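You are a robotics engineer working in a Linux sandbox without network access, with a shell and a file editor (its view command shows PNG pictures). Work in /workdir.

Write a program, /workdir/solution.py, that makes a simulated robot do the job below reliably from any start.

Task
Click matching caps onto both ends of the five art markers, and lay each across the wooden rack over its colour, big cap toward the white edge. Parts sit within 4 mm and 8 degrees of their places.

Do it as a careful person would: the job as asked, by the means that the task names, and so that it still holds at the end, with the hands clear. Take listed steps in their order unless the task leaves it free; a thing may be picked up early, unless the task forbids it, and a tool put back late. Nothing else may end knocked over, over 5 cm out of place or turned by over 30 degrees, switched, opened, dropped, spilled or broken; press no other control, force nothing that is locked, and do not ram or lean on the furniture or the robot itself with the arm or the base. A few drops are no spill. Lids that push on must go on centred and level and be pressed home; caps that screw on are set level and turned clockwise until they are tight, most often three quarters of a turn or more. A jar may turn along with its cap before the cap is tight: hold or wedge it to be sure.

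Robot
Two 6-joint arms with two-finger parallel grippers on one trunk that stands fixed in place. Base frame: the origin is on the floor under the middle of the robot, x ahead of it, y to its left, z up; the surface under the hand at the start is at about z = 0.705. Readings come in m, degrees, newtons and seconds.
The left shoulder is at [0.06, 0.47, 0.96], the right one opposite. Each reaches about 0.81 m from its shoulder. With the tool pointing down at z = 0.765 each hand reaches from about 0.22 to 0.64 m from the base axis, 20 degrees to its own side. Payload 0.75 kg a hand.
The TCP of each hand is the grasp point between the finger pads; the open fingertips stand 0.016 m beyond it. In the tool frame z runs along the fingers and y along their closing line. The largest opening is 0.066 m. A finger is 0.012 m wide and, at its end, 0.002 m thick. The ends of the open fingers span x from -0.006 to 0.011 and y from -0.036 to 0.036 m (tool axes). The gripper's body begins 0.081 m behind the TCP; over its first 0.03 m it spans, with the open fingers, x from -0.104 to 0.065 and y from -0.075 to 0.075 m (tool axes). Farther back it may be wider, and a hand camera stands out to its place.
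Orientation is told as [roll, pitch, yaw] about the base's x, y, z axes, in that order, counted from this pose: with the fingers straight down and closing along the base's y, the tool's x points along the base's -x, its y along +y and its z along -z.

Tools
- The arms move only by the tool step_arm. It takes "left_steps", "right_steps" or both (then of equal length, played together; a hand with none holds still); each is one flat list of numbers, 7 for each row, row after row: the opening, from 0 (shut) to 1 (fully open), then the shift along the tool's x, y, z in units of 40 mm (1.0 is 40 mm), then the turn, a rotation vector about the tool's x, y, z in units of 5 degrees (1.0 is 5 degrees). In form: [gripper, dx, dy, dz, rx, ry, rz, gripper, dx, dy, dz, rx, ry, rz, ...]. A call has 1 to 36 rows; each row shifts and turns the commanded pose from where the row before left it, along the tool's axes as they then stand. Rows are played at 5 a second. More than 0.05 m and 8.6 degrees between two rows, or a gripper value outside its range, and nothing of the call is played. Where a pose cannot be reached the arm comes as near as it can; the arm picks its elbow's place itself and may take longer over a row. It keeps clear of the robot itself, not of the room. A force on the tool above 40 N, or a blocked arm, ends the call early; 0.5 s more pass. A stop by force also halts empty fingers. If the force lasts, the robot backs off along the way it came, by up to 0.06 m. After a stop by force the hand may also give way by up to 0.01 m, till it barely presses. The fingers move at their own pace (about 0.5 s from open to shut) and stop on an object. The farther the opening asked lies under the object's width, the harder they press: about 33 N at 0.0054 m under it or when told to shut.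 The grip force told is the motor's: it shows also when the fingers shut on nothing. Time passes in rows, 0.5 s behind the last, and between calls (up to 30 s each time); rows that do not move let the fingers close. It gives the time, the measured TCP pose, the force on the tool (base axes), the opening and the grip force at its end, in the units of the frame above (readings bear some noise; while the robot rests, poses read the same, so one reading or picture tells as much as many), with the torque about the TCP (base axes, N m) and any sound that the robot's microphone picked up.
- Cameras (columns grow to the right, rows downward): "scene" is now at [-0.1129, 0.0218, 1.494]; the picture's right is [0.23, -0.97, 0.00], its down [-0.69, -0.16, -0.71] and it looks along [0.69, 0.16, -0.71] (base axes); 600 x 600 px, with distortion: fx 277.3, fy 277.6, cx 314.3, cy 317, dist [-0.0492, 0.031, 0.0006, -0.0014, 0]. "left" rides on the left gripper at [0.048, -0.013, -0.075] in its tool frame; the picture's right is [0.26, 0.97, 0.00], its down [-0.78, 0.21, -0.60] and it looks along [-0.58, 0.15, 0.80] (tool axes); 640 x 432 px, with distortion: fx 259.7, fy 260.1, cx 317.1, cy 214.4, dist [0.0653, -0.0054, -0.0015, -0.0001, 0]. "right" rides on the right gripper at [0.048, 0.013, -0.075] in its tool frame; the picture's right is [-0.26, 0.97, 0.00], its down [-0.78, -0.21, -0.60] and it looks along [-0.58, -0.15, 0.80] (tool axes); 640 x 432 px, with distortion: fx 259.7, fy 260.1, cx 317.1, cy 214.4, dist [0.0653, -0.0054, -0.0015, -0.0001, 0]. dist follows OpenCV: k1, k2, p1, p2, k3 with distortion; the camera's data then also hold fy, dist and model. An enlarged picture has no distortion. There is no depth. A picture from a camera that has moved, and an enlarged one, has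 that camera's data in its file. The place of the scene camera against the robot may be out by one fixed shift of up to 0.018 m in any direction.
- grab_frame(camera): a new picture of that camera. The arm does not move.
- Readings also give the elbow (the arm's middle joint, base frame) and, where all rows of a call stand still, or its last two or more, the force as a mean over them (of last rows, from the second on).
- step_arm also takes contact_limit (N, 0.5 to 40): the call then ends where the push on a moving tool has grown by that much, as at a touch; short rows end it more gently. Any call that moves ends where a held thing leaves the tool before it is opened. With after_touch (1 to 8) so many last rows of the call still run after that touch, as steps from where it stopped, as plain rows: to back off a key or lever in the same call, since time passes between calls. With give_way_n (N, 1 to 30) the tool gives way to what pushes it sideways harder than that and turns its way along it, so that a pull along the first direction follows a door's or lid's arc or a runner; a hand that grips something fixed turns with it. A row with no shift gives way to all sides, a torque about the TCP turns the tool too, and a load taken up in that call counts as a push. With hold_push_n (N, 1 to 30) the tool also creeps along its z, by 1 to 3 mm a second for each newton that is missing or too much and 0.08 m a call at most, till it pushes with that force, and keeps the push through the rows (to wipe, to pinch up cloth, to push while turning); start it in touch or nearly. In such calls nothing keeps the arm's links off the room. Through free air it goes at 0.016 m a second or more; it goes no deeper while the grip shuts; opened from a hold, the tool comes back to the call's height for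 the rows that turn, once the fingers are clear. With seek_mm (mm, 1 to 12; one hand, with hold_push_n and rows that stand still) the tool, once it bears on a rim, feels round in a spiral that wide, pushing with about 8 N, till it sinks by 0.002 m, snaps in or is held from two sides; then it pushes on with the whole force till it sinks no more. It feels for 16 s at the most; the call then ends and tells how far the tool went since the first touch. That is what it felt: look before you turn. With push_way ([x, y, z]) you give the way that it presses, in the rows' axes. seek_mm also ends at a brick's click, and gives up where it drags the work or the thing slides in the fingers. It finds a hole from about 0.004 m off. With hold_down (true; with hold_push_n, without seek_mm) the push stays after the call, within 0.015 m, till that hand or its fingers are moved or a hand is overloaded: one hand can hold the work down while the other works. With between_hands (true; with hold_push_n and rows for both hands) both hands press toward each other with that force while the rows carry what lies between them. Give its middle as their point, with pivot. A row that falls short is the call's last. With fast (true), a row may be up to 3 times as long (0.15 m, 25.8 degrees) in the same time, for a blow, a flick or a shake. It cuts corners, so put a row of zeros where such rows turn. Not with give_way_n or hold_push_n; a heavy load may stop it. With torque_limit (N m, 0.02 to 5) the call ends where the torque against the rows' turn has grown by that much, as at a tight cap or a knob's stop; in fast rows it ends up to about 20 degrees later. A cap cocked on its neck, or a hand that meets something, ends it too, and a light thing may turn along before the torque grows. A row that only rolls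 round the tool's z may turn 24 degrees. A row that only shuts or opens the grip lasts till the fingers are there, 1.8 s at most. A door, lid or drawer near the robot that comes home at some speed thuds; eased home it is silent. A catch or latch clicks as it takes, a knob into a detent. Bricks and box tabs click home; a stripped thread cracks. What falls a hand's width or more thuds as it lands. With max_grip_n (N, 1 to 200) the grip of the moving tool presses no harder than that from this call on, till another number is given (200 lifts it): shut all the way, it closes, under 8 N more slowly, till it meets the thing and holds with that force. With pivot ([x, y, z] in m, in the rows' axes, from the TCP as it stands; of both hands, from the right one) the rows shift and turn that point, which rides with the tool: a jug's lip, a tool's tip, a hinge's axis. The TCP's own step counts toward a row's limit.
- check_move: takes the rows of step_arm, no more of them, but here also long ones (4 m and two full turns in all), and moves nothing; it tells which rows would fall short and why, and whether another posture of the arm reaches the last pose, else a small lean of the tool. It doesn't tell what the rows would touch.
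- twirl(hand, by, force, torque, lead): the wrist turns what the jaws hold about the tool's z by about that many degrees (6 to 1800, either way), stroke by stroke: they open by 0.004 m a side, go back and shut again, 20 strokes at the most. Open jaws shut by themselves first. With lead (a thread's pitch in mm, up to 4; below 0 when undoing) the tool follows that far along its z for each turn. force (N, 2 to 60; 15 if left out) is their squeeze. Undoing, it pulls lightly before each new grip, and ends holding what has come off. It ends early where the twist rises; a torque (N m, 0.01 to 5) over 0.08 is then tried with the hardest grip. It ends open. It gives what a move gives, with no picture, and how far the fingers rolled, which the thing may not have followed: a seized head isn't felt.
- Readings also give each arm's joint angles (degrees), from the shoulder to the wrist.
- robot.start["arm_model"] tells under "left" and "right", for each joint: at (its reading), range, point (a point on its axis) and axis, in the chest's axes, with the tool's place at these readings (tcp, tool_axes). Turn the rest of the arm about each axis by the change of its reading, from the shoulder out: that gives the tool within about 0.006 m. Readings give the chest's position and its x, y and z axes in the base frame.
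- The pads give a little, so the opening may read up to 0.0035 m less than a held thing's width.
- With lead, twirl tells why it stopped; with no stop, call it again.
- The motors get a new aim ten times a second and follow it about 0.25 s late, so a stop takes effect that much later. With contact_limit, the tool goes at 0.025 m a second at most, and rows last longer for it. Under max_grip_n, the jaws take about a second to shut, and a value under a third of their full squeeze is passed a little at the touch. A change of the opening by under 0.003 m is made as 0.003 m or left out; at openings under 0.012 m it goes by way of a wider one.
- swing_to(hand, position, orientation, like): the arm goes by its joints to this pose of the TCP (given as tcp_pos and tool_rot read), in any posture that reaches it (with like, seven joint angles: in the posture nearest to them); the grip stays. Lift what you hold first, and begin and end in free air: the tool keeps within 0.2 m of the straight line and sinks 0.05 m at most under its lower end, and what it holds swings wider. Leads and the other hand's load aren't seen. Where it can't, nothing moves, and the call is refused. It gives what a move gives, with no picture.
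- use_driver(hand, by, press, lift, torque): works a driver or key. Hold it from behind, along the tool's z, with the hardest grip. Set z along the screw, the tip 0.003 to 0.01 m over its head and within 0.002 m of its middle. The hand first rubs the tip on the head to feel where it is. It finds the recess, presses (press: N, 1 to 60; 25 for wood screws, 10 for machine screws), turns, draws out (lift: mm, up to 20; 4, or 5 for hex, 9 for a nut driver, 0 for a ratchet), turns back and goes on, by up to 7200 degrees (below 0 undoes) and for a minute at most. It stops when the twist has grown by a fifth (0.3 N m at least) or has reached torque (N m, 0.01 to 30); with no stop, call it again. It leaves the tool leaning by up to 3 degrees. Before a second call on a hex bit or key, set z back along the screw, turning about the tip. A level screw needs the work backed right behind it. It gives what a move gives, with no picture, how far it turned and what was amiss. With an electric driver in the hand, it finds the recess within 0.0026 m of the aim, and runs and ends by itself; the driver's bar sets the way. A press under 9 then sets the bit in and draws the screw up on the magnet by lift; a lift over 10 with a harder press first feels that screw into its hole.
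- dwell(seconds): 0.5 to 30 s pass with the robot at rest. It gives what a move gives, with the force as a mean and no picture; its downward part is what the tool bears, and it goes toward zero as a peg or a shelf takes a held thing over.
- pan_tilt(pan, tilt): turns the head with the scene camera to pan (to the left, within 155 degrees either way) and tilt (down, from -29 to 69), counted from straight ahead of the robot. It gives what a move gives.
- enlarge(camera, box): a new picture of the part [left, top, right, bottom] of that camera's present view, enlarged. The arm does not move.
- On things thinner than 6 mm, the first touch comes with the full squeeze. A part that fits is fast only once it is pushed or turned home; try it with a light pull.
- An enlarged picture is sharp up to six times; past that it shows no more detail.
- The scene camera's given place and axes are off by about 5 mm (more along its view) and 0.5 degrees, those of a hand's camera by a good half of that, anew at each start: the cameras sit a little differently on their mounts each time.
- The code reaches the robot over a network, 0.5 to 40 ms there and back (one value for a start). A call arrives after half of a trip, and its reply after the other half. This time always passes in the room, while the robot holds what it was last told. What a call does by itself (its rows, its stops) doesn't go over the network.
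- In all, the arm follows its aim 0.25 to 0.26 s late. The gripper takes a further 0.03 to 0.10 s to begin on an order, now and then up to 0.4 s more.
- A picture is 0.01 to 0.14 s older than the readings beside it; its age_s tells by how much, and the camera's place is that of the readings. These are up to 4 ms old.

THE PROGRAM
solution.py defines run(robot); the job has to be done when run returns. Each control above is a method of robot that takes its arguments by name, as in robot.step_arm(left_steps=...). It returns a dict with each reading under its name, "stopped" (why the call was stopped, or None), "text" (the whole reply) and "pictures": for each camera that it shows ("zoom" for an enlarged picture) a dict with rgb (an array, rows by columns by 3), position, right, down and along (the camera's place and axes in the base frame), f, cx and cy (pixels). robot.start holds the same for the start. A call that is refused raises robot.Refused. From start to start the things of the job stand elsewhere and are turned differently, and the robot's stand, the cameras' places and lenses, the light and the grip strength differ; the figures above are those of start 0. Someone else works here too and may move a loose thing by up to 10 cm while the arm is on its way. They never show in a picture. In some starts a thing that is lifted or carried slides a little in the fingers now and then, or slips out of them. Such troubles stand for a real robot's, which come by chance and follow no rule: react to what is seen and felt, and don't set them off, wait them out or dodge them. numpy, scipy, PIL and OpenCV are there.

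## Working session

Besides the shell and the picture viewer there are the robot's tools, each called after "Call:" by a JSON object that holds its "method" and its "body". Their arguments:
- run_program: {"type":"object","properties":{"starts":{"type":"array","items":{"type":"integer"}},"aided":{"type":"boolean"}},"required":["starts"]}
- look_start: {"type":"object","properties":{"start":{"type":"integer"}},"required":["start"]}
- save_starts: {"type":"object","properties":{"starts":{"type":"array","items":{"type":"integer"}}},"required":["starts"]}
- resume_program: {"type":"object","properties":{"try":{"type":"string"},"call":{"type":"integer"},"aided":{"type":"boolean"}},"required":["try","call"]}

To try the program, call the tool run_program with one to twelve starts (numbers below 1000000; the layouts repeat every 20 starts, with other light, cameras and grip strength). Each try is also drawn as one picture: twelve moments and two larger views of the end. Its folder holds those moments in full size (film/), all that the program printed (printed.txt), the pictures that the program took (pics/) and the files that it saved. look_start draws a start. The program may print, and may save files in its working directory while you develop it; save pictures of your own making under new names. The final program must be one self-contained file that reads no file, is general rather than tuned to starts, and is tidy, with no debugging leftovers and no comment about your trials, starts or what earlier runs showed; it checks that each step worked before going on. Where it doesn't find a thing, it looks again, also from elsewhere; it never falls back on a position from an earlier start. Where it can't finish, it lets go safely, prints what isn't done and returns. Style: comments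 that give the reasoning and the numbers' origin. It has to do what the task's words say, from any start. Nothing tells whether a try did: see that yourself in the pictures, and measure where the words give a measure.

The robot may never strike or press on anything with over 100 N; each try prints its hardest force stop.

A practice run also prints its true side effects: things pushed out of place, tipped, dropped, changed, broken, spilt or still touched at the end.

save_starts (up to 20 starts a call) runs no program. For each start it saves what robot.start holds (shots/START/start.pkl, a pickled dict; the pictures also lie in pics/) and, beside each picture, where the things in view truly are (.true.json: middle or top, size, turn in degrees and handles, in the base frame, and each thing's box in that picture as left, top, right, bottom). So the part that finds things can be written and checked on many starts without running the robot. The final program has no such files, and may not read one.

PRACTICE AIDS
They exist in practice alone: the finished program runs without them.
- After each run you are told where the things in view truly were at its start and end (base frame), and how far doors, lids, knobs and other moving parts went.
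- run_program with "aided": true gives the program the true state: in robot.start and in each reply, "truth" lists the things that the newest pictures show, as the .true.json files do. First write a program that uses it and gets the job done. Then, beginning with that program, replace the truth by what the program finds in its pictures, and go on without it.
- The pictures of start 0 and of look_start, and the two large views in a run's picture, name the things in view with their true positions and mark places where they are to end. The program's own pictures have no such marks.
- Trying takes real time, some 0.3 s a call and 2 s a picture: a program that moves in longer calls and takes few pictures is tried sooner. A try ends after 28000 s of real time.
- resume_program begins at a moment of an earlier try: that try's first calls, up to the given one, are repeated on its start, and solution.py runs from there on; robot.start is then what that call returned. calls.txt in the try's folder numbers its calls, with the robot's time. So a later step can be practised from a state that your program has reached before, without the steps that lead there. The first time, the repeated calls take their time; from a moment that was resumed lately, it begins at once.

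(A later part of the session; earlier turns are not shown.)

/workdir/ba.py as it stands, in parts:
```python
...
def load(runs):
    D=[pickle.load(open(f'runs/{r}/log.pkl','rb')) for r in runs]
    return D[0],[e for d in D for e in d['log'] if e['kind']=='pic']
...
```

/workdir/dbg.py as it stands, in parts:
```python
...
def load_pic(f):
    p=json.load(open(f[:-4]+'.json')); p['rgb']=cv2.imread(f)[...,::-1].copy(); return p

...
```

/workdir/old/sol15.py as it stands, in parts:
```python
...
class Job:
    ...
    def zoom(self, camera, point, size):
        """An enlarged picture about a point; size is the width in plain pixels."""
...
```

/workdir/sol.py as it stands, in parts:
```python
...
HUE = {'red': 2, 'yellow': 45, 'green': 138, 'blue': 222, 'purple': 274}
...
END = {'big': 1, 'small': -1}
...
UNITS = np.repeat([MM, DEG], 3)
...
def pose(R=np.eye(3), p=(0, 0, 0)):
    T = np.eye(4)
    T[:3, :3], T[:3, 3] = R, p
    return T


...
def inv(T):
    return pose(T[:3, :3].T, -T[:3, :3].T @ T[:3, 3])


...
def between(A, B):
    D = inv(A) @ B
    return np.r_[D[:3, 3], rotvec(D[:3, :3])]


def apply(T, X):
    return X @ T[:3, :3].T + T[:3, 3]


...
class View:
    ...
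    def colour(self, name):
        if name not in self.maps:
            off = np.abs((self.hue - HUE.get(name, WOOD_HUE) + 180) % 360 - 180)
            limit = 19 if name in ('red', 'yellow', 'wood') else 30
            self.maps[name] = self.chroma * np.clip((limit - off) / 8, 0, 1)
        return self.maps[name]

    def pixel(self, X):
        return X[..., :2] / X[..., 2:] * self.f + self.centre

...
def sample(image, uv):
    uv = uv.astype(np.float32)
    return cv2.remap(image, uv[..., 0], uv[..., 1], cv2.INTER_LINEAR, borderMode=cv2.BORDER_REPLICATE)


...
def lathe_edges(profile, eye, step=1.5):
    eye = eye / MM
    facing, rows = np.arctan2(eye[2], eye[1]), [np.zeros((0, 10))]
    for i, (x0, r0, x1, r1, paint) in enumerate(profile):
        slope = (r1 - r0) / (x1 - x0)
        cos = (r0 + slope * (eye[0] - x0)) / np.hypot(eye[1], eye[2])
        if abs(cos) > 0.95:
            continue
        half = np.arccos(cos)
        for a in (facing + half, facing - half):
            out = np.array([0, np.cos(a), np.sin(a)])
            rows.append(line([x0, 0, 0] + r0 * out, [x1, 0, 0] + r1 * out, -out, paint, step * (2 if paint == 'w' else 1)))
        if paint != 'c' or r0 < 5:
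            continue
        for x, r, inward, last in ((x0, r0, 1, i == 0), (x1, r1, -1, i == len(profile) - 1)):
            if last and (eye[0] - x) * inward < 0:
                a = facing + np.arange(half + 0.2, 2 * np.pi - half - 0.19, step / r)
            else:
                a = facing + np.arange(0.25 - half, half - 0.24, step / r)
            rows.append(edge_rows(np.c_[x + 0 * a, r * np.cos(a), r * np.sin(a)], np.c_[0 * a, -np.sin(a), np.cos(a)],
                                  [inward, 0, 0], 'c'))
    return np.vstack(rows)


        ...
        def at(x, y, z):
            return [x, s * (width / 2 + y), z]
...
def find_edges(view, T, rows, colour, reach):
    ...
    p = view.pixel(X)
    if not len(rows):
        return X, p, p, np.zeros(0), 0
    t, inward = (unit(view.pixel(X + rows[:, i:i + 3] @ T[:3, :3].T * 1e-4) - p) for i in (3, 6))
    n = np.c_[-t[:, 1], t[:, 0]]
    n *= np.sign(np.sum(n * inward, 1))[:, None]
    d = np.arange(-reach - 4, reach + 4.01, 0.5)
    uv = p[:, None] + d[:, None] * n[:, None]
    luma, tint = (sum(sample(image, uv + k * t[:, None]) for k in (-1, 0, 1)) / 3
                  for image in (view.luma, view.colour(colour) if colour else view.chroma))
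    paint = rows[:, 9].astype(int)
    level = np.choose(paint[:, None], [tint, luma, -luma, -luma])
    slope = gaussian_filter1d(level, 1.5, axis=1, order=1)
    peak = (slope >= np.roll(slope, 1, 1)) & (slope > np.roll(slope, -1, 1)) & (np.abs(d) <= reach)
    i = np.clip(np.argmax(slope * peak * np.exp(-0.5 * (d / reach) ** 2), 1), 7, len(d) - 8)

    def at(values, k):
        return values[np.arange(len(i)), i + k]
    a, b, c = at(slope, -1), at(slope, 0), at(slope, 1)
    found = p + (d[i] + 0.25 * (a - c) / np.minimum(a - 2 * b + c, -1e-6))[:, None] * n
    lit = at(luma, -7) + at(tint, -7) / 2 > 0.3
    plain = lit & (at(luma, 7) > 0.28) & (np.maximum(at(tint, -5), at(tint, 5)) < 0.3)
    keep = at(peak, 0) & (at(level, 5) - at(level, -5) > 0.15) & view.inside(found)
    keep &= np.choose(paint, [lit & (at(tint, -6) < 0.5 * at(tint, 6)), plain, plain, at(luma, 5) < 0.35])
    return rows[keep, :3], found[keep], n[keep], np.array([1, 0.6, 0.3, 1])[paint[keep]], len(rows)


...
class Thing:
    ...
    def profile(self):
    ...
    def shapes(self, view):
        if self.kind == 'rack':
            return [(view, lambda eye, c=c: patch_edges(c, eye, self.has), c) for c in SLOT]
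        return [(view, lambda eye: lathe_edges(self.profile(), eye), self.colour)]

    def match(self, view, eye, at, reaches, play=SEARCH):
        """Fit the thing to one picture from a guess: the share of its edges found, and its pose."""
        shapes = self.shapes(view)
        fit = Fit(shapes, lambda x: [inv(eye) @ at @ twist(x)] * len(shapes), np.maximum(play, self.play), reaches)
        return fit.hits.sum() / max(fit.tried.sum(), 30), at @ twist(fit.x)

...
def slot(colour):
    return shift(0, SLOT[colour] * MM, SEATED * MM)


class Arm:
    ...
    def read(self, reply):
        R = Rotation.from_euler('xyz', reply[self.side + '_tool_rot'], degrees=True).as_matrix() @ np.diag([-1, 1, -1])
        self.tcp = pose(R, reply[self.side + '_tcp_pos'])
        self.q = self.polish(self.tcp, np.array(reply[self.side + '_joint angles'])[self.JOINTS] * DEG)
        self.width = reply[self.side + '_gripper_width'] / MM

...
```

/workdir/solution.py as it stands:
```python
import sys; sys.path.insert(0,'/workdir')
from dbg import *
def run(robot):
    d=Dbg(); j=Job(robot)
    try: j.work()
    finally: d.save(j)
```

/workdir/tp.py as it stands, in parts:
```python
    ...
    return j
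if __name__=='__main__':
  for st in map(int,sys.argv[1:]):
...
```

```bash
cd /workdir && ls -l --time-style=full-iso runs/017_start0/{out.txt,solution.py,ck6.pkl,log.pkl} runs/017_start0/pics/000_scene.png | cut -c30-; ls runs/017_start0/pics/*.png | wc -l; du -sh runs/017_start0; df -h . | tail -1; grep -E "\] (same|found (rack|[a-z]+ marker))" runs/017_start0/out.txt | cut -c1-120 | tail -22; grep -B0 -A1 "SOUND" runs/017_start0/out.txt | grep press | cut -c1-120; sed -n '/^\[60\]/,/^\[68\] press/p' runs/017_start0/out.txt | cut -c1-120; python3 - <<'EOF'
import glob,cv2,numpy as np
fs=sorted(glob.glob('runs/017_start0/pics/*zoom.png')); a=cv2.imread(fs[-1])
ims=[cv2.resize(a[150:450,0:400],None,fx=2,fy=2,interpolation=cv2.INTER_CUBIC),cv2.resize(cv2.imread('runs/017_start0/fits/490.jpg'),(889,600))]
cv2.imwrite('m.png',np.hstack(ims))
EOF
```

```text
764 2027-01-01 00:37:32.566141537 +0000 runs/017_start0/ck6.pkl
257 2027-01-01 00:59:52.820809380 +0000 runs/017_start0/log.pkl
853 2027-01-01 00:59:52.796809379 +0000 runs/017_start0/out.txt
969 1970-01-01 00:00:00.000000000 +0000 runs/017_start0/pics/000_scene.png
143 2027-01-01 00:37:24.073578943 +0000 runs/017_start0/solution.py
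149
90M	runs/017_start0
/dev/vda        252G  2.6G   79G   4% /
[6] found blue marker [0.61 0.85] [526.17 295.96 721.5 ]
[6] found purple marker [0.61 0.84] [423.99 284.87 721.5 ]
[136] same rack 0.67 [448.26  92.71 724.56   0.15  -0.93]
[136] found purple marker [0.48 0.22] [467.07  29.41 721.51]
[261] same rack 0.64 [449.28  91.92 724.41  -0.03  -1.59]
[261] found blue marker [0.46 0.26] [463.8   61.26 721.5 ]
[261] found purple marker [0.52 0.24] [467.56  28.55 721.51]
[385] same rack 0.61 [448.42  91.77 724.29   0.27  -0.46]
[385] found green marker [0.52 0.28] [461.49  94.12 721.5 ]
[385] found blue marker [0.46 0.27] [463.82  61.21 721.5 ]
[385] found purple marker [0.51 0.23] [467.55  28.52 721.51]
[502] found rack [0.54 0.   0.06] [447.9   91.7  724.18]
[502] found yellow marker [0.5  0.2  0.16 0.12] [455.63 126.75 721.51]
[502] found green marker [0.5 0.3] [461.46  94.06 721.5 ]
[502] found blue marker [0.46 0.28] [463.82  61.23 721.5 ]
[502] found purple marker [0.5  0.24] [467.54  28.5  721.51]
[616] found rack [0.   0.01 0.51 0.05] [453.96  92.36 724.13]
[616] found red marker [0.48 0.2 ] [452.31 159.59 721.51]
[616] found yellow marker [0.51 0.2 ] [455.62 126.81 721.51]
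[616] found green marker [0.5  0.31] [461.49  94.08 721.5 ]
[616] found blue marker [0.46 0.25] [463.84  61.22 721.5 ]
[616] found purple marker [0.51 0.3 ] [467.57  28.51 721.51]
[68] press 18 [0.07 0.38 0.34] [-0.33 -0.1 ] [-16.3, 2.3, 3.5] [23.4, 5.8, -0.6]
[117] press 22 [-0.1   1.03 -1.92] [-0.22 -0.97] [-24.9, 1.0, -0.8] [27.9, 6.9, -2.3]
[187] press 16 [ 0.08  1.21 -1.16] [-0.   -0.67] [-14.3, 0.5, 0.2] [19.1, 2.1, -1.5]
[234] press 22 [ 0.14  1.13 -1.79] [ 1.29 -1.46] [-19.8, -2.0, 1.2] [19.1, -2.1, 1.1]
[320] press 22 [ 0.63  1.26 -0.35] [-1.32 -0.61] [-17.3, -1.7, 0.9] [14.2, -3.0, -0.5]
[366] press 14 [ 0.26  0.71 -2.41] [-0.82 -1.33] [-11.4, -2.0, -0.8] [22.6, 6.9, -1.2]
[433] press 12 [-1.1   0.16 -0.92] [ 1.25 -0.96] [-9.4, -1.7, -0.9] [17.3, 6.8, -1.8]
[482] press 20 [-0.4   1.75 -0.89] [-1.14 -0.83] [-24.6, 4.4, 1.3] [28.3, 8.5, -1.0]
[554] press 20 [-0.74  0.97 -1.33] [ 1.06 -1.18] [-16.1, -2.9, -0.9] [15.6, -0.7, -0.5]
[598] press 14 [-0.75  0.67  0.67] [-0.45  0.08] [-12.7, 0.9, -0.2] [16.1, 5.5, -1.3]
[60] press 2 [ 9.93 -0.69  0.48] [0.26 0.26] [-0.8, -1.1, -1.3] [4.6, 1.0, -0.8]
[61] press 4 [ 1.47 -1.    0.94] [0.26 0.42] [-1.1, 0.3, -0.9] [-2.2, -3.0, 0.4]
[62] press 6 [ 1.45 -0.93  0.94] [0.39 0.28] [-7.1, 1.6, 0.7] [-4.9, -5.7, -0.7]
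[63] press 8 [ 1.32 -0.71  0.65] [0.28 0.14] [-1.8, -2.1, 0.4] [-4.5, -8.6, 1.3]
[64] press 10 [ 0.92 -0.92  0.94] [0.45 0.64] [-10.9, 4.1, 0.7] [14.1, 4.4, -0.8]
[65] press 12 [ 1.34 -1.06  0.98] [-0.18  0.54] [-10.8, 1.6, 2.3] [11.0, 1.1, -1.2]
[66] press 14 [ 1.34 -0.88  0.83] [-0.16  0.27] [-11.7, -1.8, 2.4] [7.9, -4.0, 0.0]
[67] press 16 [ 1.23 -0.93  0.75] [-0.08  0.2 ] [-17.1, 3.9, 2.8] [7.1, -4.5, -0.3]
[68] SOUND snap
[68] press 18 [0.07 0.38 0.34] [-0.33 -0.1 ] [-16.3, 2.3, 3.5] [23.4, 5.8, -0.6]
```

View /workdir/m.png

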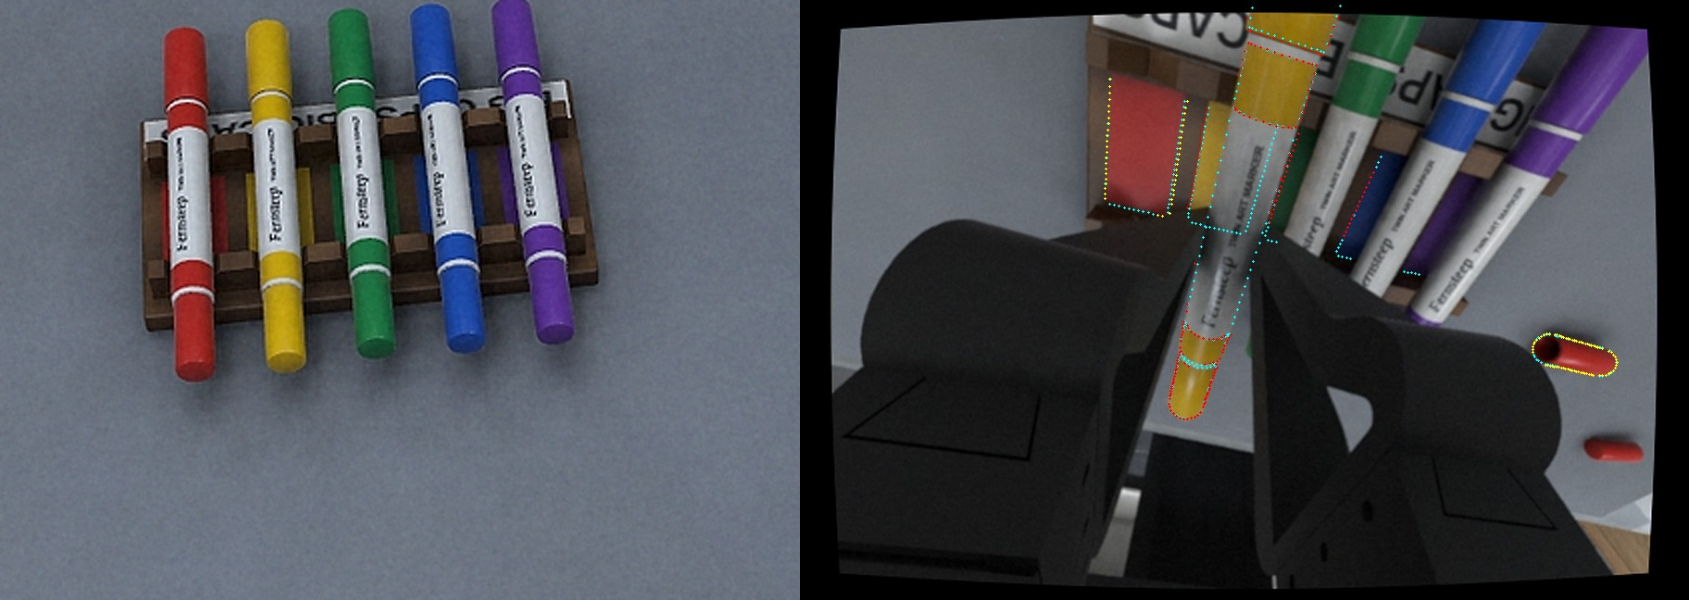

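```bash
cd /workdir && ls -l --time-style=full-iso runs/016_start*/{solution.py,log.pkl} | awk '{print $7,$9}' | sort | cut -c1-8,19- | tr '\n' ';'; echo; cat > tt.py <<'EOF'
import sys,pickle,numpy as np
L=[l.split() for l in open(f'runs/{sys.argv[1]}/calls.txt')]; t=0; S={}
for n,s,_,c in L:
    S.setdefault(c,[]).append(float(s)-t); t=float(s)
for c,v in S.items(): print(c,len(v),round(sum(v)),np.percentile(v,[10,50,90,100]).round(1))
EOF
python3 tt.py 017_start0
cat > tv.py <<'EOF'
import sys,glob
from dbg import *
import sol,dbg
def mosaic(tiles):
    f,centre=1250,np.array([850,250]); canvas=np.zeros((600,1700,3),np.uint8)
    for t in tiles:
        s=f/t['f']; cv2.warpAffine(t['rgb'],np.c_[s*np.eye(2),centre-s*np.array([t['cx'],t['cy']])],(1700,600),canvas,cv2.INTER_CUBIC,cv2.BORDER_TRANSPARENT)
    return View({**tiles[0],'rgb':canvas,'f':f,'cx':850,'cy':250},'scene')
def crop(view,things,head,centre,half=110,sc=4):
    c=view.pixel(apply(inv(head),centre)).astype(int); o=c-half
    im=cv2.resize(view.raw[max(o[1],0):o[1]+2*half,o[0]:o[0]+2*half,::-1],None,fx=sc,fy=sc,interpolation=cv2.INTER_CUBIC).copy(); o[1]=max(o[1],0)
    for t in things:
        T=inv(head)@t.pose
        for v,ed,col in t.shapes(view):
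            rows=ed(inv(T)[:3,3]); f=find_edges(v,T,rows,col,3)
            for p in view.pixel(apply(T,rows[:,:3])): cv2.circle(im,tuple(np.round((p-o+.5)*sc-.5).astype(int)),1,(255,255,0),-1)
            for p in f[1]: cv2.circle(im,tuple(np.round((p-o+.5)*sc-.5).astype(int)),1,(255,0,255),-1)
    return cv2.copyMakeBorder(im,0,2*half*sc-im.shape[0],0,0,0)
if __name__=='__main__':
    j=pickle.load(open('runs/017_start0/ck6.pkl','rb')); fs=sorted(glob.glob('runs/017_start0/pics/*zoom.png'))
    v=mosaic([load_pic(f) for f in fs[:3]]); a=crop(v,[j.rack],j.head,j.rack.pose[:3,3])
    v=mosaic([load_pic(f) for f in fs[-3:]]); j.rack.has=set(HUE)
    for m in j.markers:
        m.has=set(END); sh,m.pose=m.match(v,j.head,j.rack.pose@slot(m.colour),(8,4,3)); print(m,sh,between(j.rack.pose@slot(m.colour),m.pose)/UNITS)
    print(j.rack.match(v,j.head,j.rack.pose,(8,4,3))[0])
    cv2.imwrite('m.png',np.hstack([a,crop(v,j.markers+[j.rack],j.head,j.rack.pose[:3,3])]))
EOF
python3 tv.py
```

```text
00:25:23 runs/016_start2/solution.py;00:25:23 runs/016_start8/solution.py;00:25:23 runs/016_start5/solution.py;00:25:25 runs/016_start9/solution.py;00:25:57 runs/016_start4/solution.py;00:25:59 runs/016_start3/solution.py;00:26:05 runs/016_start9/log.pkl;00:26:05 runs/016_start5/log.pkl;00:26:06 runs/016_start0/solution.py;00:26:07 runs/016_start8/log.pkl;00:26:09 runs/016_start7/solution.py;00:26:09 runs/016_start2/log.pkl;00:26:38 runs/016_start6/solution.py;00:26:38 runs/016_start1/solution.py;00:26:39 runs/016_start4/log.pkl;00:26:42 runs/016_start3/log.pkl;00:26:50 runs/016_start0/log.pkl;00:26:55 runs/016_start7/log.pkl;00:27:10 runs/016_start1/log.pkl;00:27:13 runs/016_start6/log.pkl;
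swing_to 2 4 [1.6 1.8 2.  2.1]
pan_tilt 1 1 [1.2 1.2 1.2 1.2]
enlarge 48 3 [0.  0.1 0.1 0.1]
step_arm 467 844 [0.9 1.2 3.5 8.5]
grab_frame 98 4 [0.  0.  0.1 0.1]
red marker 0.5797665369649806 [ 0.52  0.4   0.    0.    0.02 -0.41]
yellow marker 0.6342412451361867 [-0.17  0.05  0.    0.    0.   -0.41]
green marker 0.6498054474708171 [ 1.28 -0.36 -0.    0.    0.03 -0.43]
blue marker 0.6264591439688716 [-0.97 -0.54 -0.    0.    0.03 -0.41]
purple marker 0.6342412451361867 [-1.76 -0.71 -0.    0.    0.04 -0.44]
0.5294117647058824
```

View /workdir/m.png

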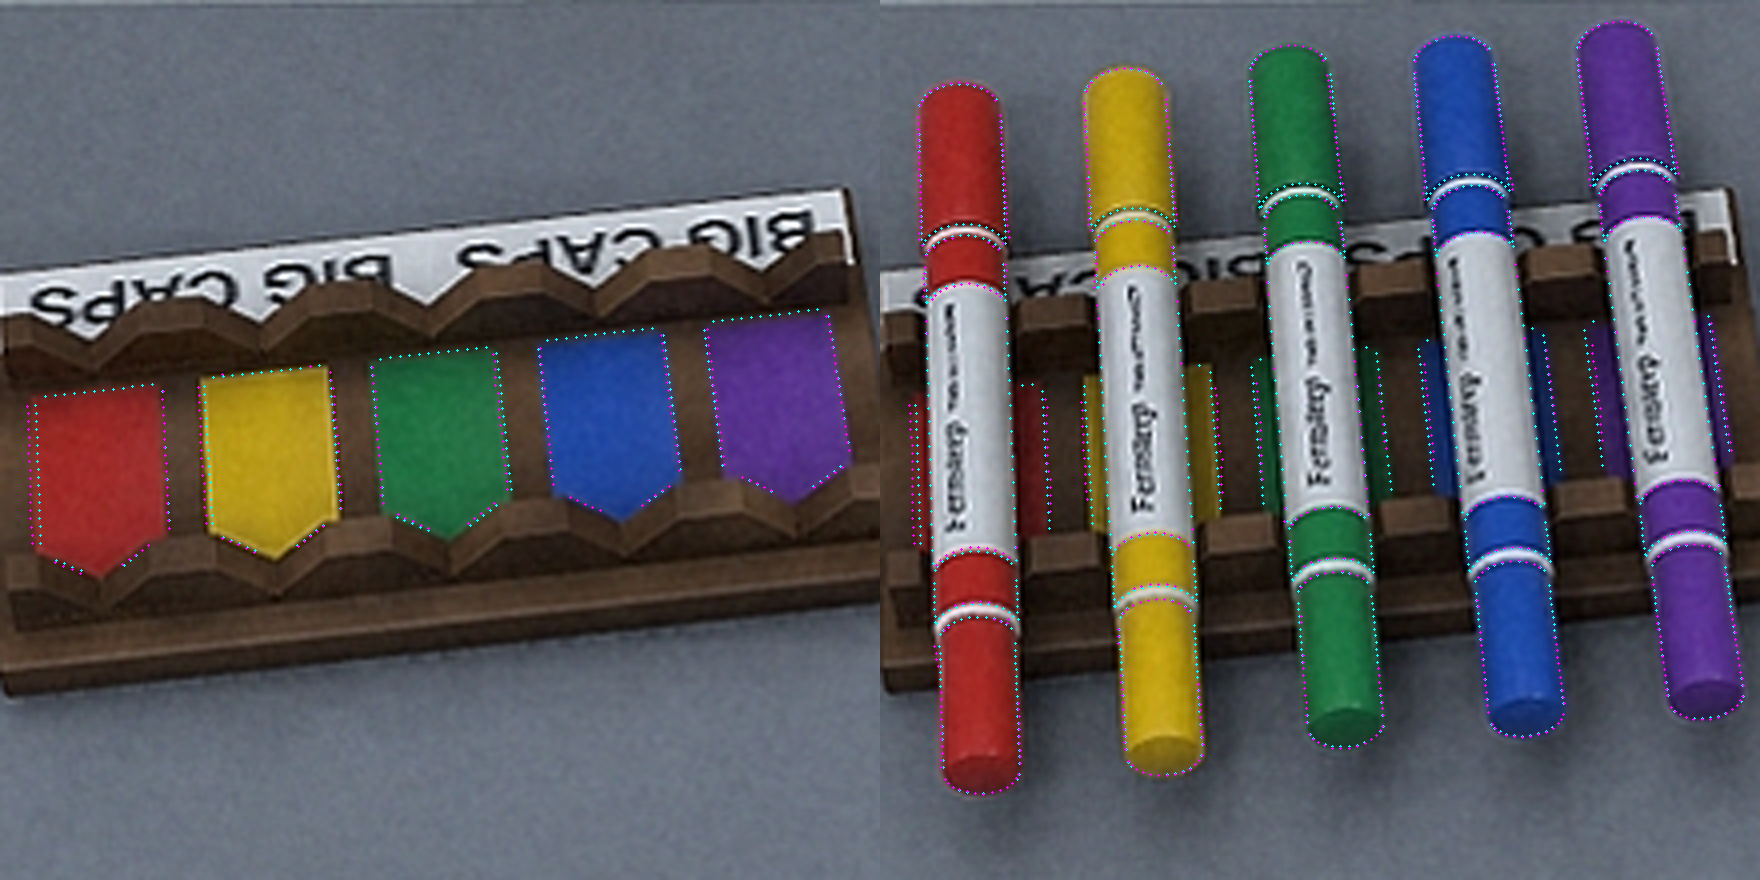

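```bash
cd /workdir && python3 - <<'EOF'
s=open('sol.py').read()
s=s.replace("""    luma, tint = (sum(sample(image, uv + k * t[:, None]) for k in (-1, 0, 1)) / 3
                  for image in (view.luma, view.colour(colour) if colour else view.chroma))""","""    luma, chroma, tint = (sum(sample(image, uv + k * t[:, None]) for k in (-1, 0, 1)) / 3
                          for image in (view.luma, view.chroma, view.colour(colour) if colour else view.chroma))""")
s=s.replace("""    lit = at(luma, -7) + at(tint, -7) / 2 > 0.3
    plain = lit & (at(luma, 7) > 0.28) & (np.maximum(at(tint, -5), at(tint, 5)) < 0.3)
""","""    lit = at(luma, -7) + at(chroma, -7) > 0.33
    plain = lit & (at(luma, 7) > 0.28) & (at(tint, 5) < 0.3)
""")
s=s.replace("[lit & (at(tint, -6) < 0.5 * at(tint, 6)), plain, plain, at(luma, 5) < 0.35]","[lit & (at(tint, -6) < 0.5 * at(tint, 6)), plain, plain & (at(tint, -5) < 0.3), at(luma, 5) < 0.35]")
s=s.replace("""            if last and (eye[0] - x) * inward < 0:""","""            beyond = i - 2 * inward
            if 0 <= beyond < len(profile) and profile[beyond][4] == 'c' and abs(profile[beyond][1 + inward] - x) < 3:
                continue
            if last and (eye[0] - x) * inward < 0:""")
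open('sol.py','w').write(s)
EOF
python3 tv.py; python3 ts.py 0 1 2 3 4 5 6 7 8 9 | grep -E "level| n " | cut -c1-150 | paste - - | sed 's/\[0\.1[0-9] *0\.[23][0-9 ]* [0-9. ]*\]//' | cut -c1-260
```

```text
red marker 0.8536585365853658 [ 0.55  0.39  0.    0.    0.01 -0.42]
yellow marker 0.8682926829268293 [-0.1   0.06  0.   -0.   -0.01 -0.42]
green marker 0.8146341463414634 [ 1.23 -0.35 -0.    0.    0.   -0.43]
blue marker 0.8048780487804879 [-0.99 -0.53 -0.    0.    0.   -0.41]
purple marker 0.8682926829268293 [-1.81 -0.73 -0.    0.    0.02 -0.43]
0.732620320855615
  level [ 0.18 -0.09 -2.9 ]  [0.68 0.69 0.78 0.79 0.79 0.83 0.87 0.86 0.85 0.82 0.95 1.   1.   1.   0.95 1.   0.96 1.   1.   0.94]	  n 16 rack [ 0.27  0.37 -0.13] [0.06 0.3  0.  ] markers [-2.19 -0.66 -0.  ] caps [ 1.37 -1.07 -0.18] [0.68 0.91 0.12] 1.9
  level [-0.3   0.06  1.97]  [0.59 0.59 0.97 0.95 0.88 0.81 0.88 0.88 0.87 0.88 0.93 1.   1.   1.   0.93 1.   1.   1.   1.   0.94]	  n 16 rack [ 18.72 -16.31   0.68] [ 0.01 -0.88 -0.  ] markers [ 20.45 -16.53  -0.  ] caps [ 16.49 -18.64  -0.19] [1.11 1.22 0.12
  level [-0.42 -0.12 -2.94]  [0.62 0.61 0.84 1.   1.   0.84 0.87 0.83 0.82 0.81 1.   0.94 1.   1.   0.99 1.   0.92 0.95 1.   1.  ]	  n 16 rack [15.77 -3.26  1.72] [-0.31 -0.7   0.  ] markers [18.47 -2.11 -0.  ] caps [16.01 -5.4  -0.18] [1.13 1.13 0.12] 1.9
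  level [-0.62 -0.19 -2.63]  [0.55 0.57 0.98 0.93 0.98 0.84 0.84 0.84 0.78 0.82 1.   0.94 1.   0.9  0.8  0.95 0.93 0.94 0.91 1.  ]	  n 16 rack [2.63 7.57 1.99] [-0.51 -1.37  0.01] markers [-0.54  8.11 -0.  ] caps [ 4.35  6.49 -0.18] [0.39 0.66 0.12] 1.9
  level [-0.44  0.18 10.49]  [0.49 0.5  0.9  0.91 1.   0.78 0.84 0.82 0.75 0.8  0.68 0.94 0.89 1.   0.76 0.81 0.87 0.98 0.81 1.  ]	  n 16 rack [-3.95 -0.53 -0.39] [-0.25 -0.21  0.  ] markers [-6.65 -1.22 -0.01] caps [-4.38 -3.18 -0.19] [0.53 0.9  0.12] 1.8
  level [ 0.11 -0.14 -1.71]  [0.5  0.72 1.   1.   1.   0.83 0.83 0.85 0.81 0.8  1.   0.97 1.   0.98 0.97 1.   0.99 1.   1.   1.  ]	  n 16 rack [12.65 13.41 -0.08] [-1.01  1.14 -0.01] markers [ 8.54 11.52 -0.  ] caps [12.05 10.26 -0.18] [0.97 1.02 0.12] 1.8
  level [-0.45 -0.16 -4.5 ]  [0.57 0.66 0.93 1.   1.   0.74 0.87 0.81 0.77 0.77 0.89 1.   0.72 0.95 0.79 0.81 0.89 0.86 0.88 0.84]	  n 16 rack [10.84 -1.19 -0.76] [-0.51  0.14 -0.  ] markers [ 8.   -2.59  0.  ] caps [ 9.85 -3.13 -0.18] [0.32 0.75 0.12] 1.9
  level [0.05 0.01 0.77]  [0.61 0.63 0.74 0.79 0.79 0.67 0.8  0.84 0.66 0.75 1.   1.   0.99 0.79 0.81 0.89 0.92 0.83 0.75 0.9 ]	  n 16 rack [-7.12 -4.67 -0.94] [-0.05  0.04 -0.  ] markers [-10.54  -6.5   -0.01] caps [-8.5  -6.9  -0.18] [0.67 0.59 0.12] 1.9
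  level [ -0.06  -0.01 -10.41]  [0.6  0.61 0.88 0.82 0.81 0.86 0.88 0.88 0.86 0.85 0.96 1.   1.   1.   0.92 1.   1.   0.92 1.   0.97]	  n 16 rack [11.22  3.22 -0.35] [-0.69 -0.58  0.  ] markers [11.46  4.18  0.  ] caps [ 8.96  0.84 -0.18] [1.65 1.48 0.12] 1.9
  level [-0.27  0.12  4.15]  [0.59 0.61 0.7  0.83 0.93 0.81 0.86 0.81 0.84 0.81 0.91 1.   0.75 0.79 0.8  1.   0.96 0.79 0.85 0.84]	  n 16 rack [ 2.18 -9.53 -0.05] [-4.14 -1.63  0.06] markers [ 6.18 -9.36 -0.  ] caps [  1.1  -11.81  -0.19] [0.85 1.35 0.12] 1.9
```

```bash
cd /workdir; ls; wc -l sol.py dbg.py solution.py; sed -n 1,330p sol.py
```

```text
__pycache__
a.txt
armerr.pkl
b.txt
ba.py
ba0.pkl
dbg.py
dev.py
exp13.py
fing.py
m.png
m2.png
mont.py
mouth.pkl
old
pics
pl2.py
plot.py
reach.py
runs
shots
sol.py
solution.py
start0
t1.py
t2.py
t3.py
tab.py
tm.py
tmp
tp.py
ts.py
tt.py
tv.py
vis.py
 1056 sol.py
   69 dbg.py
    6 solution.py
 1131 total
import cv2
import numpy as np
from scipy.linalg import block_diag
from scipy.ndimage import gaussian_filter1d
from scipy.spatial.transform import Rotation

MM, DEG = 1e-3, np.pi / 180
UP = np.array([0.0, 0.0, 1.0])
DOWN = np.diag([-1.0, 1, -1, 1])
SIDES = ('left', 'right')
HUE = {'red': 2, 'yellow': 45, 'green': 138, 'blue': 222, 'purple': 274}
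WOOD_HUE = 27
MAT = 0.714
RADIUS = {'marker': 7.5, 'big': 7.93, 'small': 6.7}
HALF = {'marker': 45.5, 'big': 17.7, 'small': 14.5}
END = {'big': 1, 'small': -1}
BARREL = [(-45.5, 7.5, -43.1, 7.5, 'w'), (-43.1, 7.4, -31.4, 7.4, 'c'), (-31.4, 7.5, 31.4, 7.5, 'w'),
          (31.4, 7.4, 43.1, 7.4, 'c'), (43.1, 7.5, 45.5, 7.5, 'w')]
BARE = {'big': [(45.5, 6, 58.5, 6, 'g'), (58.5, 6, 66.5, 3.9, 'g'), (66.5, 2.8, 71, 2.8, 'c'), (71, 2.8, 75.5, 1.2, 'c')],
        'small': [(-70.3, 1, -64.5, 1.3, 'c'), (-64.5, 1.9, -55.5, 5, 'g'), (-55.5, 5, -45.5, 5, 'g')]}
SLOT = {'red': 64, 'yellow': 32, 'green': 0, 'blue': -32, 'purple': -64}
PATCH_X, PATCH_Y, RAIL_X, TOOTH_Z, NOTCH_Z, NOTCH_Y = 22, 12, 24.5, 13, 2.5, 10.5
PAD_X, TIP_Z, FULL_OPEN = 2.5, 16, 66
IN_HAND = np.array([3 * MM, 0.4 * MM, 2 * MM, 3 * DEG, 0.7 * DEG])
UNITS = np.repeat([MM, DEG], 3)
ON_MAT = np.array([1, 1, 0.1, 0.01, 0.1, 1.5]) * UNITS
RACK_PLAY = np.array([1, 1, 1.5, 2, 1, 1]) * UNITS
SEARCH = np.array([6, 6, 0, 0, 0, 10]) * UNITS
REST = {**RADIUS, 'rack': 10}
SEATED = 13.1
HANDOVER = 2.5
GOOD = {'rack': 0.6, 'marker': 0.7, 'big': 0.75, 'small': 0.75}
ENOUGH = {'rack': 0.4, 'marker': 0.55, 'big': 0.62, 'small': 0.62}
MEETING = (0.39, 0, 0.79)
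NIB = {'big': 30, 'small': 25}
GUIDE = {'big': 11, 'small': 8}
PAINT = {'c': 0, 'w': 1, 'g': 2, 'k': 3}


class Trouble(Exception):
    """A step didn't work out."""


def trace(*a, **k):
    pass


# ---------------------------------------------------------------- geometry

def rot(v):
    return cv2.Rodrigues(np.asarray(v, float))[0]


def rotvec(R):
    return Rotation.from_matrix(R).as_rotvec()


def pose(R=np.eye(3), p=(0, 0, 0)):
    T = np.eye(4)
    T[:3, :3], T[:3, 3] = R, p
    return T


def shift(x=0.0, y=0.0, z=0.0):
    return pose(p=(x, y, z))


def turn(x=0.0, y=0.0, z=0.0):
    return pose(rot([x, y, z]))


def inv(T):
    return pose(T[:3, :3].T, -T[:3, :3].T @ T[:3, 3])


def twist(x):
    return pose(rot(x[3:6]), x[:3])


def nudged(grip, d):
    pads = shift(PAD_X * MM, 0, 10 * MM)
    return pads @ twist([d[0], d[1], d[2], 0, d[3], d[4]]) @ inv(pads) @ grip


def between(A, B):
    D = inv(A) @ B
    return np.r_[D[:3, 3], rotvec(D[:3, :3])]


def apply(T, X):
    return X @ T[:3, :3].T + T[:3, 3]


def norm(v):
    return np.linalg.norm(v, axis=-1)


def unit(v):
    return v / (norm(v)[..., None] + 1e-12)


def square(M):
    u, _, vt = np.linalg.svd(M)
    return u @ vt


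def first(option):
    return option[0]


def jacobian(f, x):
    y = f(x)
    return np.array([(f(x + 1e-6 * e) - y) / 1e-6 for e in np.eye(len(x))]).T


# ---------------------------------------------------------------- pictures

class View:
    def __init__(self, picture, camera):
        self.camera = camera
        rgb, self.f = picture['rgb'], picture['f']
        self.centre = np.array([picture['cx'], picture['cy']])
        if 'dist' in picture:
            lens = np.array([[self.f, 0, self.centre[0]], [0, picture['fy'], self.centre[1]], [0, 0, 1]])
            ideal = lens.copy()
            ideal[1, 1] = self.f
            maps = cv2.initUndistortRectifyMap(lens, np.array(picture['dist']), None, ideal, rgb.shape[1::-1], cv2.CV_32FC1)
            rgb = cv2.remap(rgb, *maps, cv2.INTER_CUBIC)
        self.raw = rgb
        self.pose = pose(square(np.c_[picture['right'], picture['down'], picture['along']]), picture['position'])
        self.size = np.array(rgb.shape[1::-1])
        image = rgb.astype(np.float32)
        top = image.max(2)
        grey = image[(top > 45) & (top < 240) & (top - image.min(2) < 0.3 * top)]
        image = cv2.GaussianBlur(image / np.median(grey, 0), (0, 0), 0.7)
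        self.luma = image.mean(2)
        self.chroma = image.max(2) - image.min(2)
        self.hue = cv2.cvtColor(image, cv2.COLOR_RGB2HSV)[..., 0]
        self.maps = {}

    def colour(self, name):
        if name not in self.maps:
            off = np.abs((self.hue - HUE.get(name, WOOD_HUE) + 180) % 360 - 180)
            limit = 19 if name in ('red', 'yellow', 'wood') else 30
            self.maps[name] = self.chroma * np.clip((limit - off) / 8, 0, 1)
        return self.maps[name]

    def pixel(self, X):
        return X[..., :2] / X[..., 2:] * self.f + self.centre

    def inside(self, uv, margin=3):
        return ((uv > margin) & (uv < self.size - 1 - margin)).all(-1)


def sample(image, uv):
    uv = uv.astype(np.float32)
    return cv2.remap(image, uv[..., 0], uv[..., 1], cv2.INTER_LINEAR, borderMode=cv2.BORDER_REPLICATE)


def edge_rows(points, tangent, inward, paint):
    return np.c_[points * MM, np.broadcast_to(tangent, points.shape), np.broadcast_to(inward, points.shape),
                 np.full(len(points), PAINT[paint])]


def line(a, b, inward, paint, step):
    a, b = np.array(a, float), np.array(b, float)
    at = np.linspace(0, 1, int(norm(b - a) / step) + 2)[1:-1, None]
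    return edge_rows(a + (b - a) * at, unit(b - a), inward, paint)


def lathe_edges(profile, eye, step=1.5):
    eye = eye / MM
    facing, rows = np.arctan2(eye[2], eye[1]), [np.zeros((0, 10))]
    for i, (x0, r0, x1, r1, paint) in enumerate(profile):
        slope = (r1 - r0) / (x1 - x0)
        cos = (r0 + slope * (eye[0] - x0)) / np.hypot(eye[1], eye[2])
        if abs(cos) > 0.95:
            continue
        half = np.arccos(cos)
        for a in (facing + half, facing - half):
            out = np.array([0, np.cos(a), np.sin(a)])
            rows.append(line([x0, 0, 0] + r0 * out, [x1, 0, 0] + r1 * out, -out, paint, step * (2 if paint == 'w' else 1)))
        if paint != 'c' or r0 < 5:
            continue
        for x, r, inward, last in ((x0, r0, 1, i == 0), (x1, r1, -1, i == len(profile) - 1)):
            beyond = i - 2 * inward
            if 0 <= beyond < len(profile) and profile[beyond][4] == 'c' and abs(profile[beyond][1 + inward] - x) < 3:
                continue
            if last and (eye[0] - x) * inward < 0:
                a = facing + np.arange(half + 0.2, 2 * np.pi - half - 0.19, step / r)
            else:
                a = facing + np.arange(0.25 - half, half - 0.24, step / r)
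            rows.append(edge_rows(np.c_[x + 0 * a, r * np.cos(a), r * np.sin(a)], np.c_[0 * a, -np.sin(a), np.cos(a)],
                                  [inward, 0, 0], 'c'))
    return np.vstack(rows)


def patch_edges(colour, eye, filled):
    eye, y, rows = eye / MM, SLOT[colour], []
    for s in (1, -1):
        rim = np.vstack([line([-PATCH_X, y + s * PATCH_Y, 0], [PATCH_X, y + s * PATCH_Y, 0], [0, -s, 0], 'c', 2),
                         line([s * PATCH_X, y - PATCH_Y, 0], [s * PATCH_X, y + PATCH_Y, 0], [-s, 0, 0], 'c', 2)])
        x = rim[:, 0] / MM
        rows.append(rim[np.abs(x + (eye[0] - x) * TOOTH_Z / eye[2]) < RAIL_X - 1])
        near = np.sign(eye[0]) * RAIL_X
        notch = line([near, y, NOTCH_Z], [near, y + s * NOTCH_Y, TOOTH_Z], [0, -s, 1], 'c', 2)
        P = notch[:, :3] / MM
        behind = eye + (P - eye) * eye[2] / (eye[2] - P[:, 2:])
        rows.append(notch[(np.abs(behind[:, 0]) < PATCH_X - 1.5) & (np.abs(behind[:, 1] - y) < PATCH_Y - 1.5)])
    rows = np.vstack(rows)
    for other in filled:
        P = rows[:, 1:3] / MM
        ray, to_axis = unit(eye[1:] - P), [SLOT[other], SEATED] - P
        rows = rows[np.abs(ray[:, 0] * to_axis[:, 1] - ray[:, 1] * to_axis[:, 0]) > RADIUS['marker'] + 2]
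    return rows


def finger_edges(width):
    rows = []
    for s in (1, -1):
        def at(x, y, z):
            return [x, s * (width / 2 + y), z]
        rows += [line(at(7.45, 0, 16), at(-2.45, 0, 16), [0, s, 0], 'k', 1.2),
                 line(at(-2.45, 0, 16), at(-9.1, 1.8, -4), [0, s, 0], 'k', 1.5),
                 line(at(7.45, 1.95, 16), at(11.7, 10.4, -4), [-1, -s / 2, 0], 'k', 1.5)]
    return np.vstack(rows)


def find_edges(view, T, rows, colour, reach):
    X = apply(T, rows[:, :3])
    keep = X[:, 2] > 0.02
    keep[keep] = view.inside(view.pixel(X[keep]))
    rows, X = rows[keep], X[keep]
    p = view.pixel(X)
    if not len(rows):
        return X, p, p, np.zeros(0), 0
    t, inward = (unit(view.pixel(X + rows[:, i:i + 3] @ T[:3, :3].T * 1e-4) - p) for i in (3, 6))
    n = np.c_[-t[:, 1], t[:, 0]]
    n *= np.sign(np.sum(n * inward, 1))[:, None]
    d = np.arange(-reach - 4, reach + 4.01, 0.5)
    uv = p[:, None] + d[:, None] * n[:, None]
    luma, chroma, tint = (sum(sample(image, uv + k * t[:, None]) for k in (-1, 0, 1)) / 3
                          for image in (view.luma, view.chroma, view.colour(colour) if colour else view.chroma))
    paint = rows[:, 9].astype(int)
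    level = np.choose(paint[:, None], [tint, luma, -luma, -luma])
    slope = gaussian_filter1d(level, 1.5, axis=1, order=1)
    peak = (slope >= np.roll(slope, 1, 1)) & (slope > np.roll(slope, -1, 1)) & (np.abs(d) <= reach)
    i = np.clip(np.argmax(slope * peak * np.exp(-0.5 * (d / reach) ** 2), 1), 7, len(d) - 8)

    def at(values, k):
        return values[np.arange(len(i)), i + k]
    a, b, c = at(slope, -1), at(slope, 0), at(slope, 1)
    found = p + (d[i] + 0.25 * (a - c) / np.minimum(a - 2 * b + c, -1e-6))[:, None] * n
    lit = at(luma, -7) + at(chroma, -7) > 0.33
    plain = lit & (at(luma, 7) > 0.28) & (at(tint, 5) < 0.3)
    keep = at(peak, 0) & (at(level, 5) - at(level, -5) > 0.15) & view.inside(found)
    keep &= np.choose(paint, [lit & (at(tint, -6) < 0.5 * at(tint, 6)), plain, plain & (at(tint, -5) < 0.3), at(luma, 5) < 0.35])
    return rows[keep, :3], found[keep], n[keep], np.array([1, 0.6, 0.3, 1])[paint[keep]], len(rows)


class Fit:
    """shapes: (view, edges(eye), colour); place(x): each shape's pose in its camera."""

    def __init__(self, shapes, place, prior, reaches, x=None):
        prior = np.asarray(prior, float)
        stiff = np.diag(prior ** -2) if prior.ndim == 1 else np.linalg.inv(prior)
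        x = np.zeros(len(prior)) if x is None else np.array(x, float)
        for reach in reaches:
            found = [find_edges(view, T, edges(inv(T)[:3, 3]), colour, reach)
                     for (view, edges, colour), T in zip(shapes, place(x))]

            def misses(x):
                return np.concatenate([np.sum((shape[0].pixel(apply(T, f[0])) - f[1]) * f[2], 1)
                                       for shape, T, f in zip(shapes, place(x), found)])
            trust, miss, J = np.concatenate([f[3] for f in found]), misses(x), jacobian(misses, x)
            step = np.zeros(len(x))
            for scale in np.geomspace(max(reach / 2, 1), max(reach / 8, 0.6), 6):
                w = trust / (1 + ((miss + J @ step) / scale) ** 2) ** 2 / (1.2 * scale) ** 2
                H = J.T @ (J * w[:, None]) + stiff
                step = -np.linalg.solve(H, J.T @ (w * miss) + stiff @ x)
            x = x + step
        close = np.split(np.abs(misses(x)) < max(1.0, reach / 3), np.cumsum([len(f[0]) for f in found])[:-1])
        self.x, self.cov = x, np.linalg.inv(H)
        self.hits, self.tried = np.array([c.sum() for c in close]), np.array([f[4] for f in found])
        trace('fit', shapes, place(x), found, self)


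class Thing:
    def __init__(self, kind, colour, at=None):
        self.kind, self.colour, self.pose = kind, colour, at
        self.has = set()
        self.mouth_seen, self.seen = False, False
        self.play = RACK_PLAY if kind == 'rack' else ON_MAT

    def __str__(self):
        return {'rack': 'rack', 'marker': f'{self.colour} marker'}.get(self.kind, f'{self.kind} {self.colour} cap')

    def profile(self):
        if self.kind != 'marker':
            return [(-HALF[self.kind], RADIUS[self.kind], HALF[self.kind], RADIUS[self.kind], 'c')]
        ends = dict(BARE)
        for kind in self.has:
            x = END[kind] * (HALF['marker'] + HALF[kind])
            ends[kind] = [(x - HALF[kind], RADIUS[kind], x + HALF[kind], RADIUS[kind], 'c')]
        return ends['small'] + BARREL + ends['big']

    def axis(self, count=5):
        """Points along the thing's length, in its own frame."""
        if self.kind == 'rack':
            return np.linspace([0, -76 * MM, 0], [0, 76 * MM, 0], count)
        return np.linspace([self.profile()[0][0] * MM, 0, 0], [self.profile()[-1][2] * MM, 0, 0], count)

    def spots(self):
        """Places (mm) seen from above, each with a paint that it shows (+1) or doesn't (-1)."""
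        if self.kind == 'rack':
            return ([(x, y, c, 1) for c, y in SLOT.items() if c not in self.has for x in (-10, 0, 10)]
                    + [(47, y, 'white', 1) for y in (-48, -16, 16, 48)]
                    + [(x, y, 'wood', 1) for x in (-33, 33) for y in (-48, -16, 16, 48)])
        c, half, r = self.colour, HALF[self.kind], RADIUS[self.kind]
        if self.kind == 'marker':
            return ([(x, y, c, sign) for x in (-37, 37) for y, sign in ((-13, -1), (-4, 1), (0, 1), (4, 1), (13, -1))]
                    + [(x, 0, 'white', 1) for x in (-26, -13, 0, 13, 26)])
        return ([(x, y, c, sign) for x in (4 - half, 0, half - 4) for y, sign in ((-2 * r, -1), (-3, 1), (3, 1), (2 * r, -1))]
                + [(x * (half + r + 2), 0, c, -1) for x in (-1, 1)])

    def distance(self, points):
        """How far the nearest of some points is from the thing."""
        X = apply(inv(self.pose), points) / MM
        if self.kind == 'rack':
            boxes = [([-40, -84, -10], [54, 84, 0])] + [([x - 4, -80, 0], [x + 4, 80, TOOTH_Z]) for x in (-28.5, 28.5)]
```

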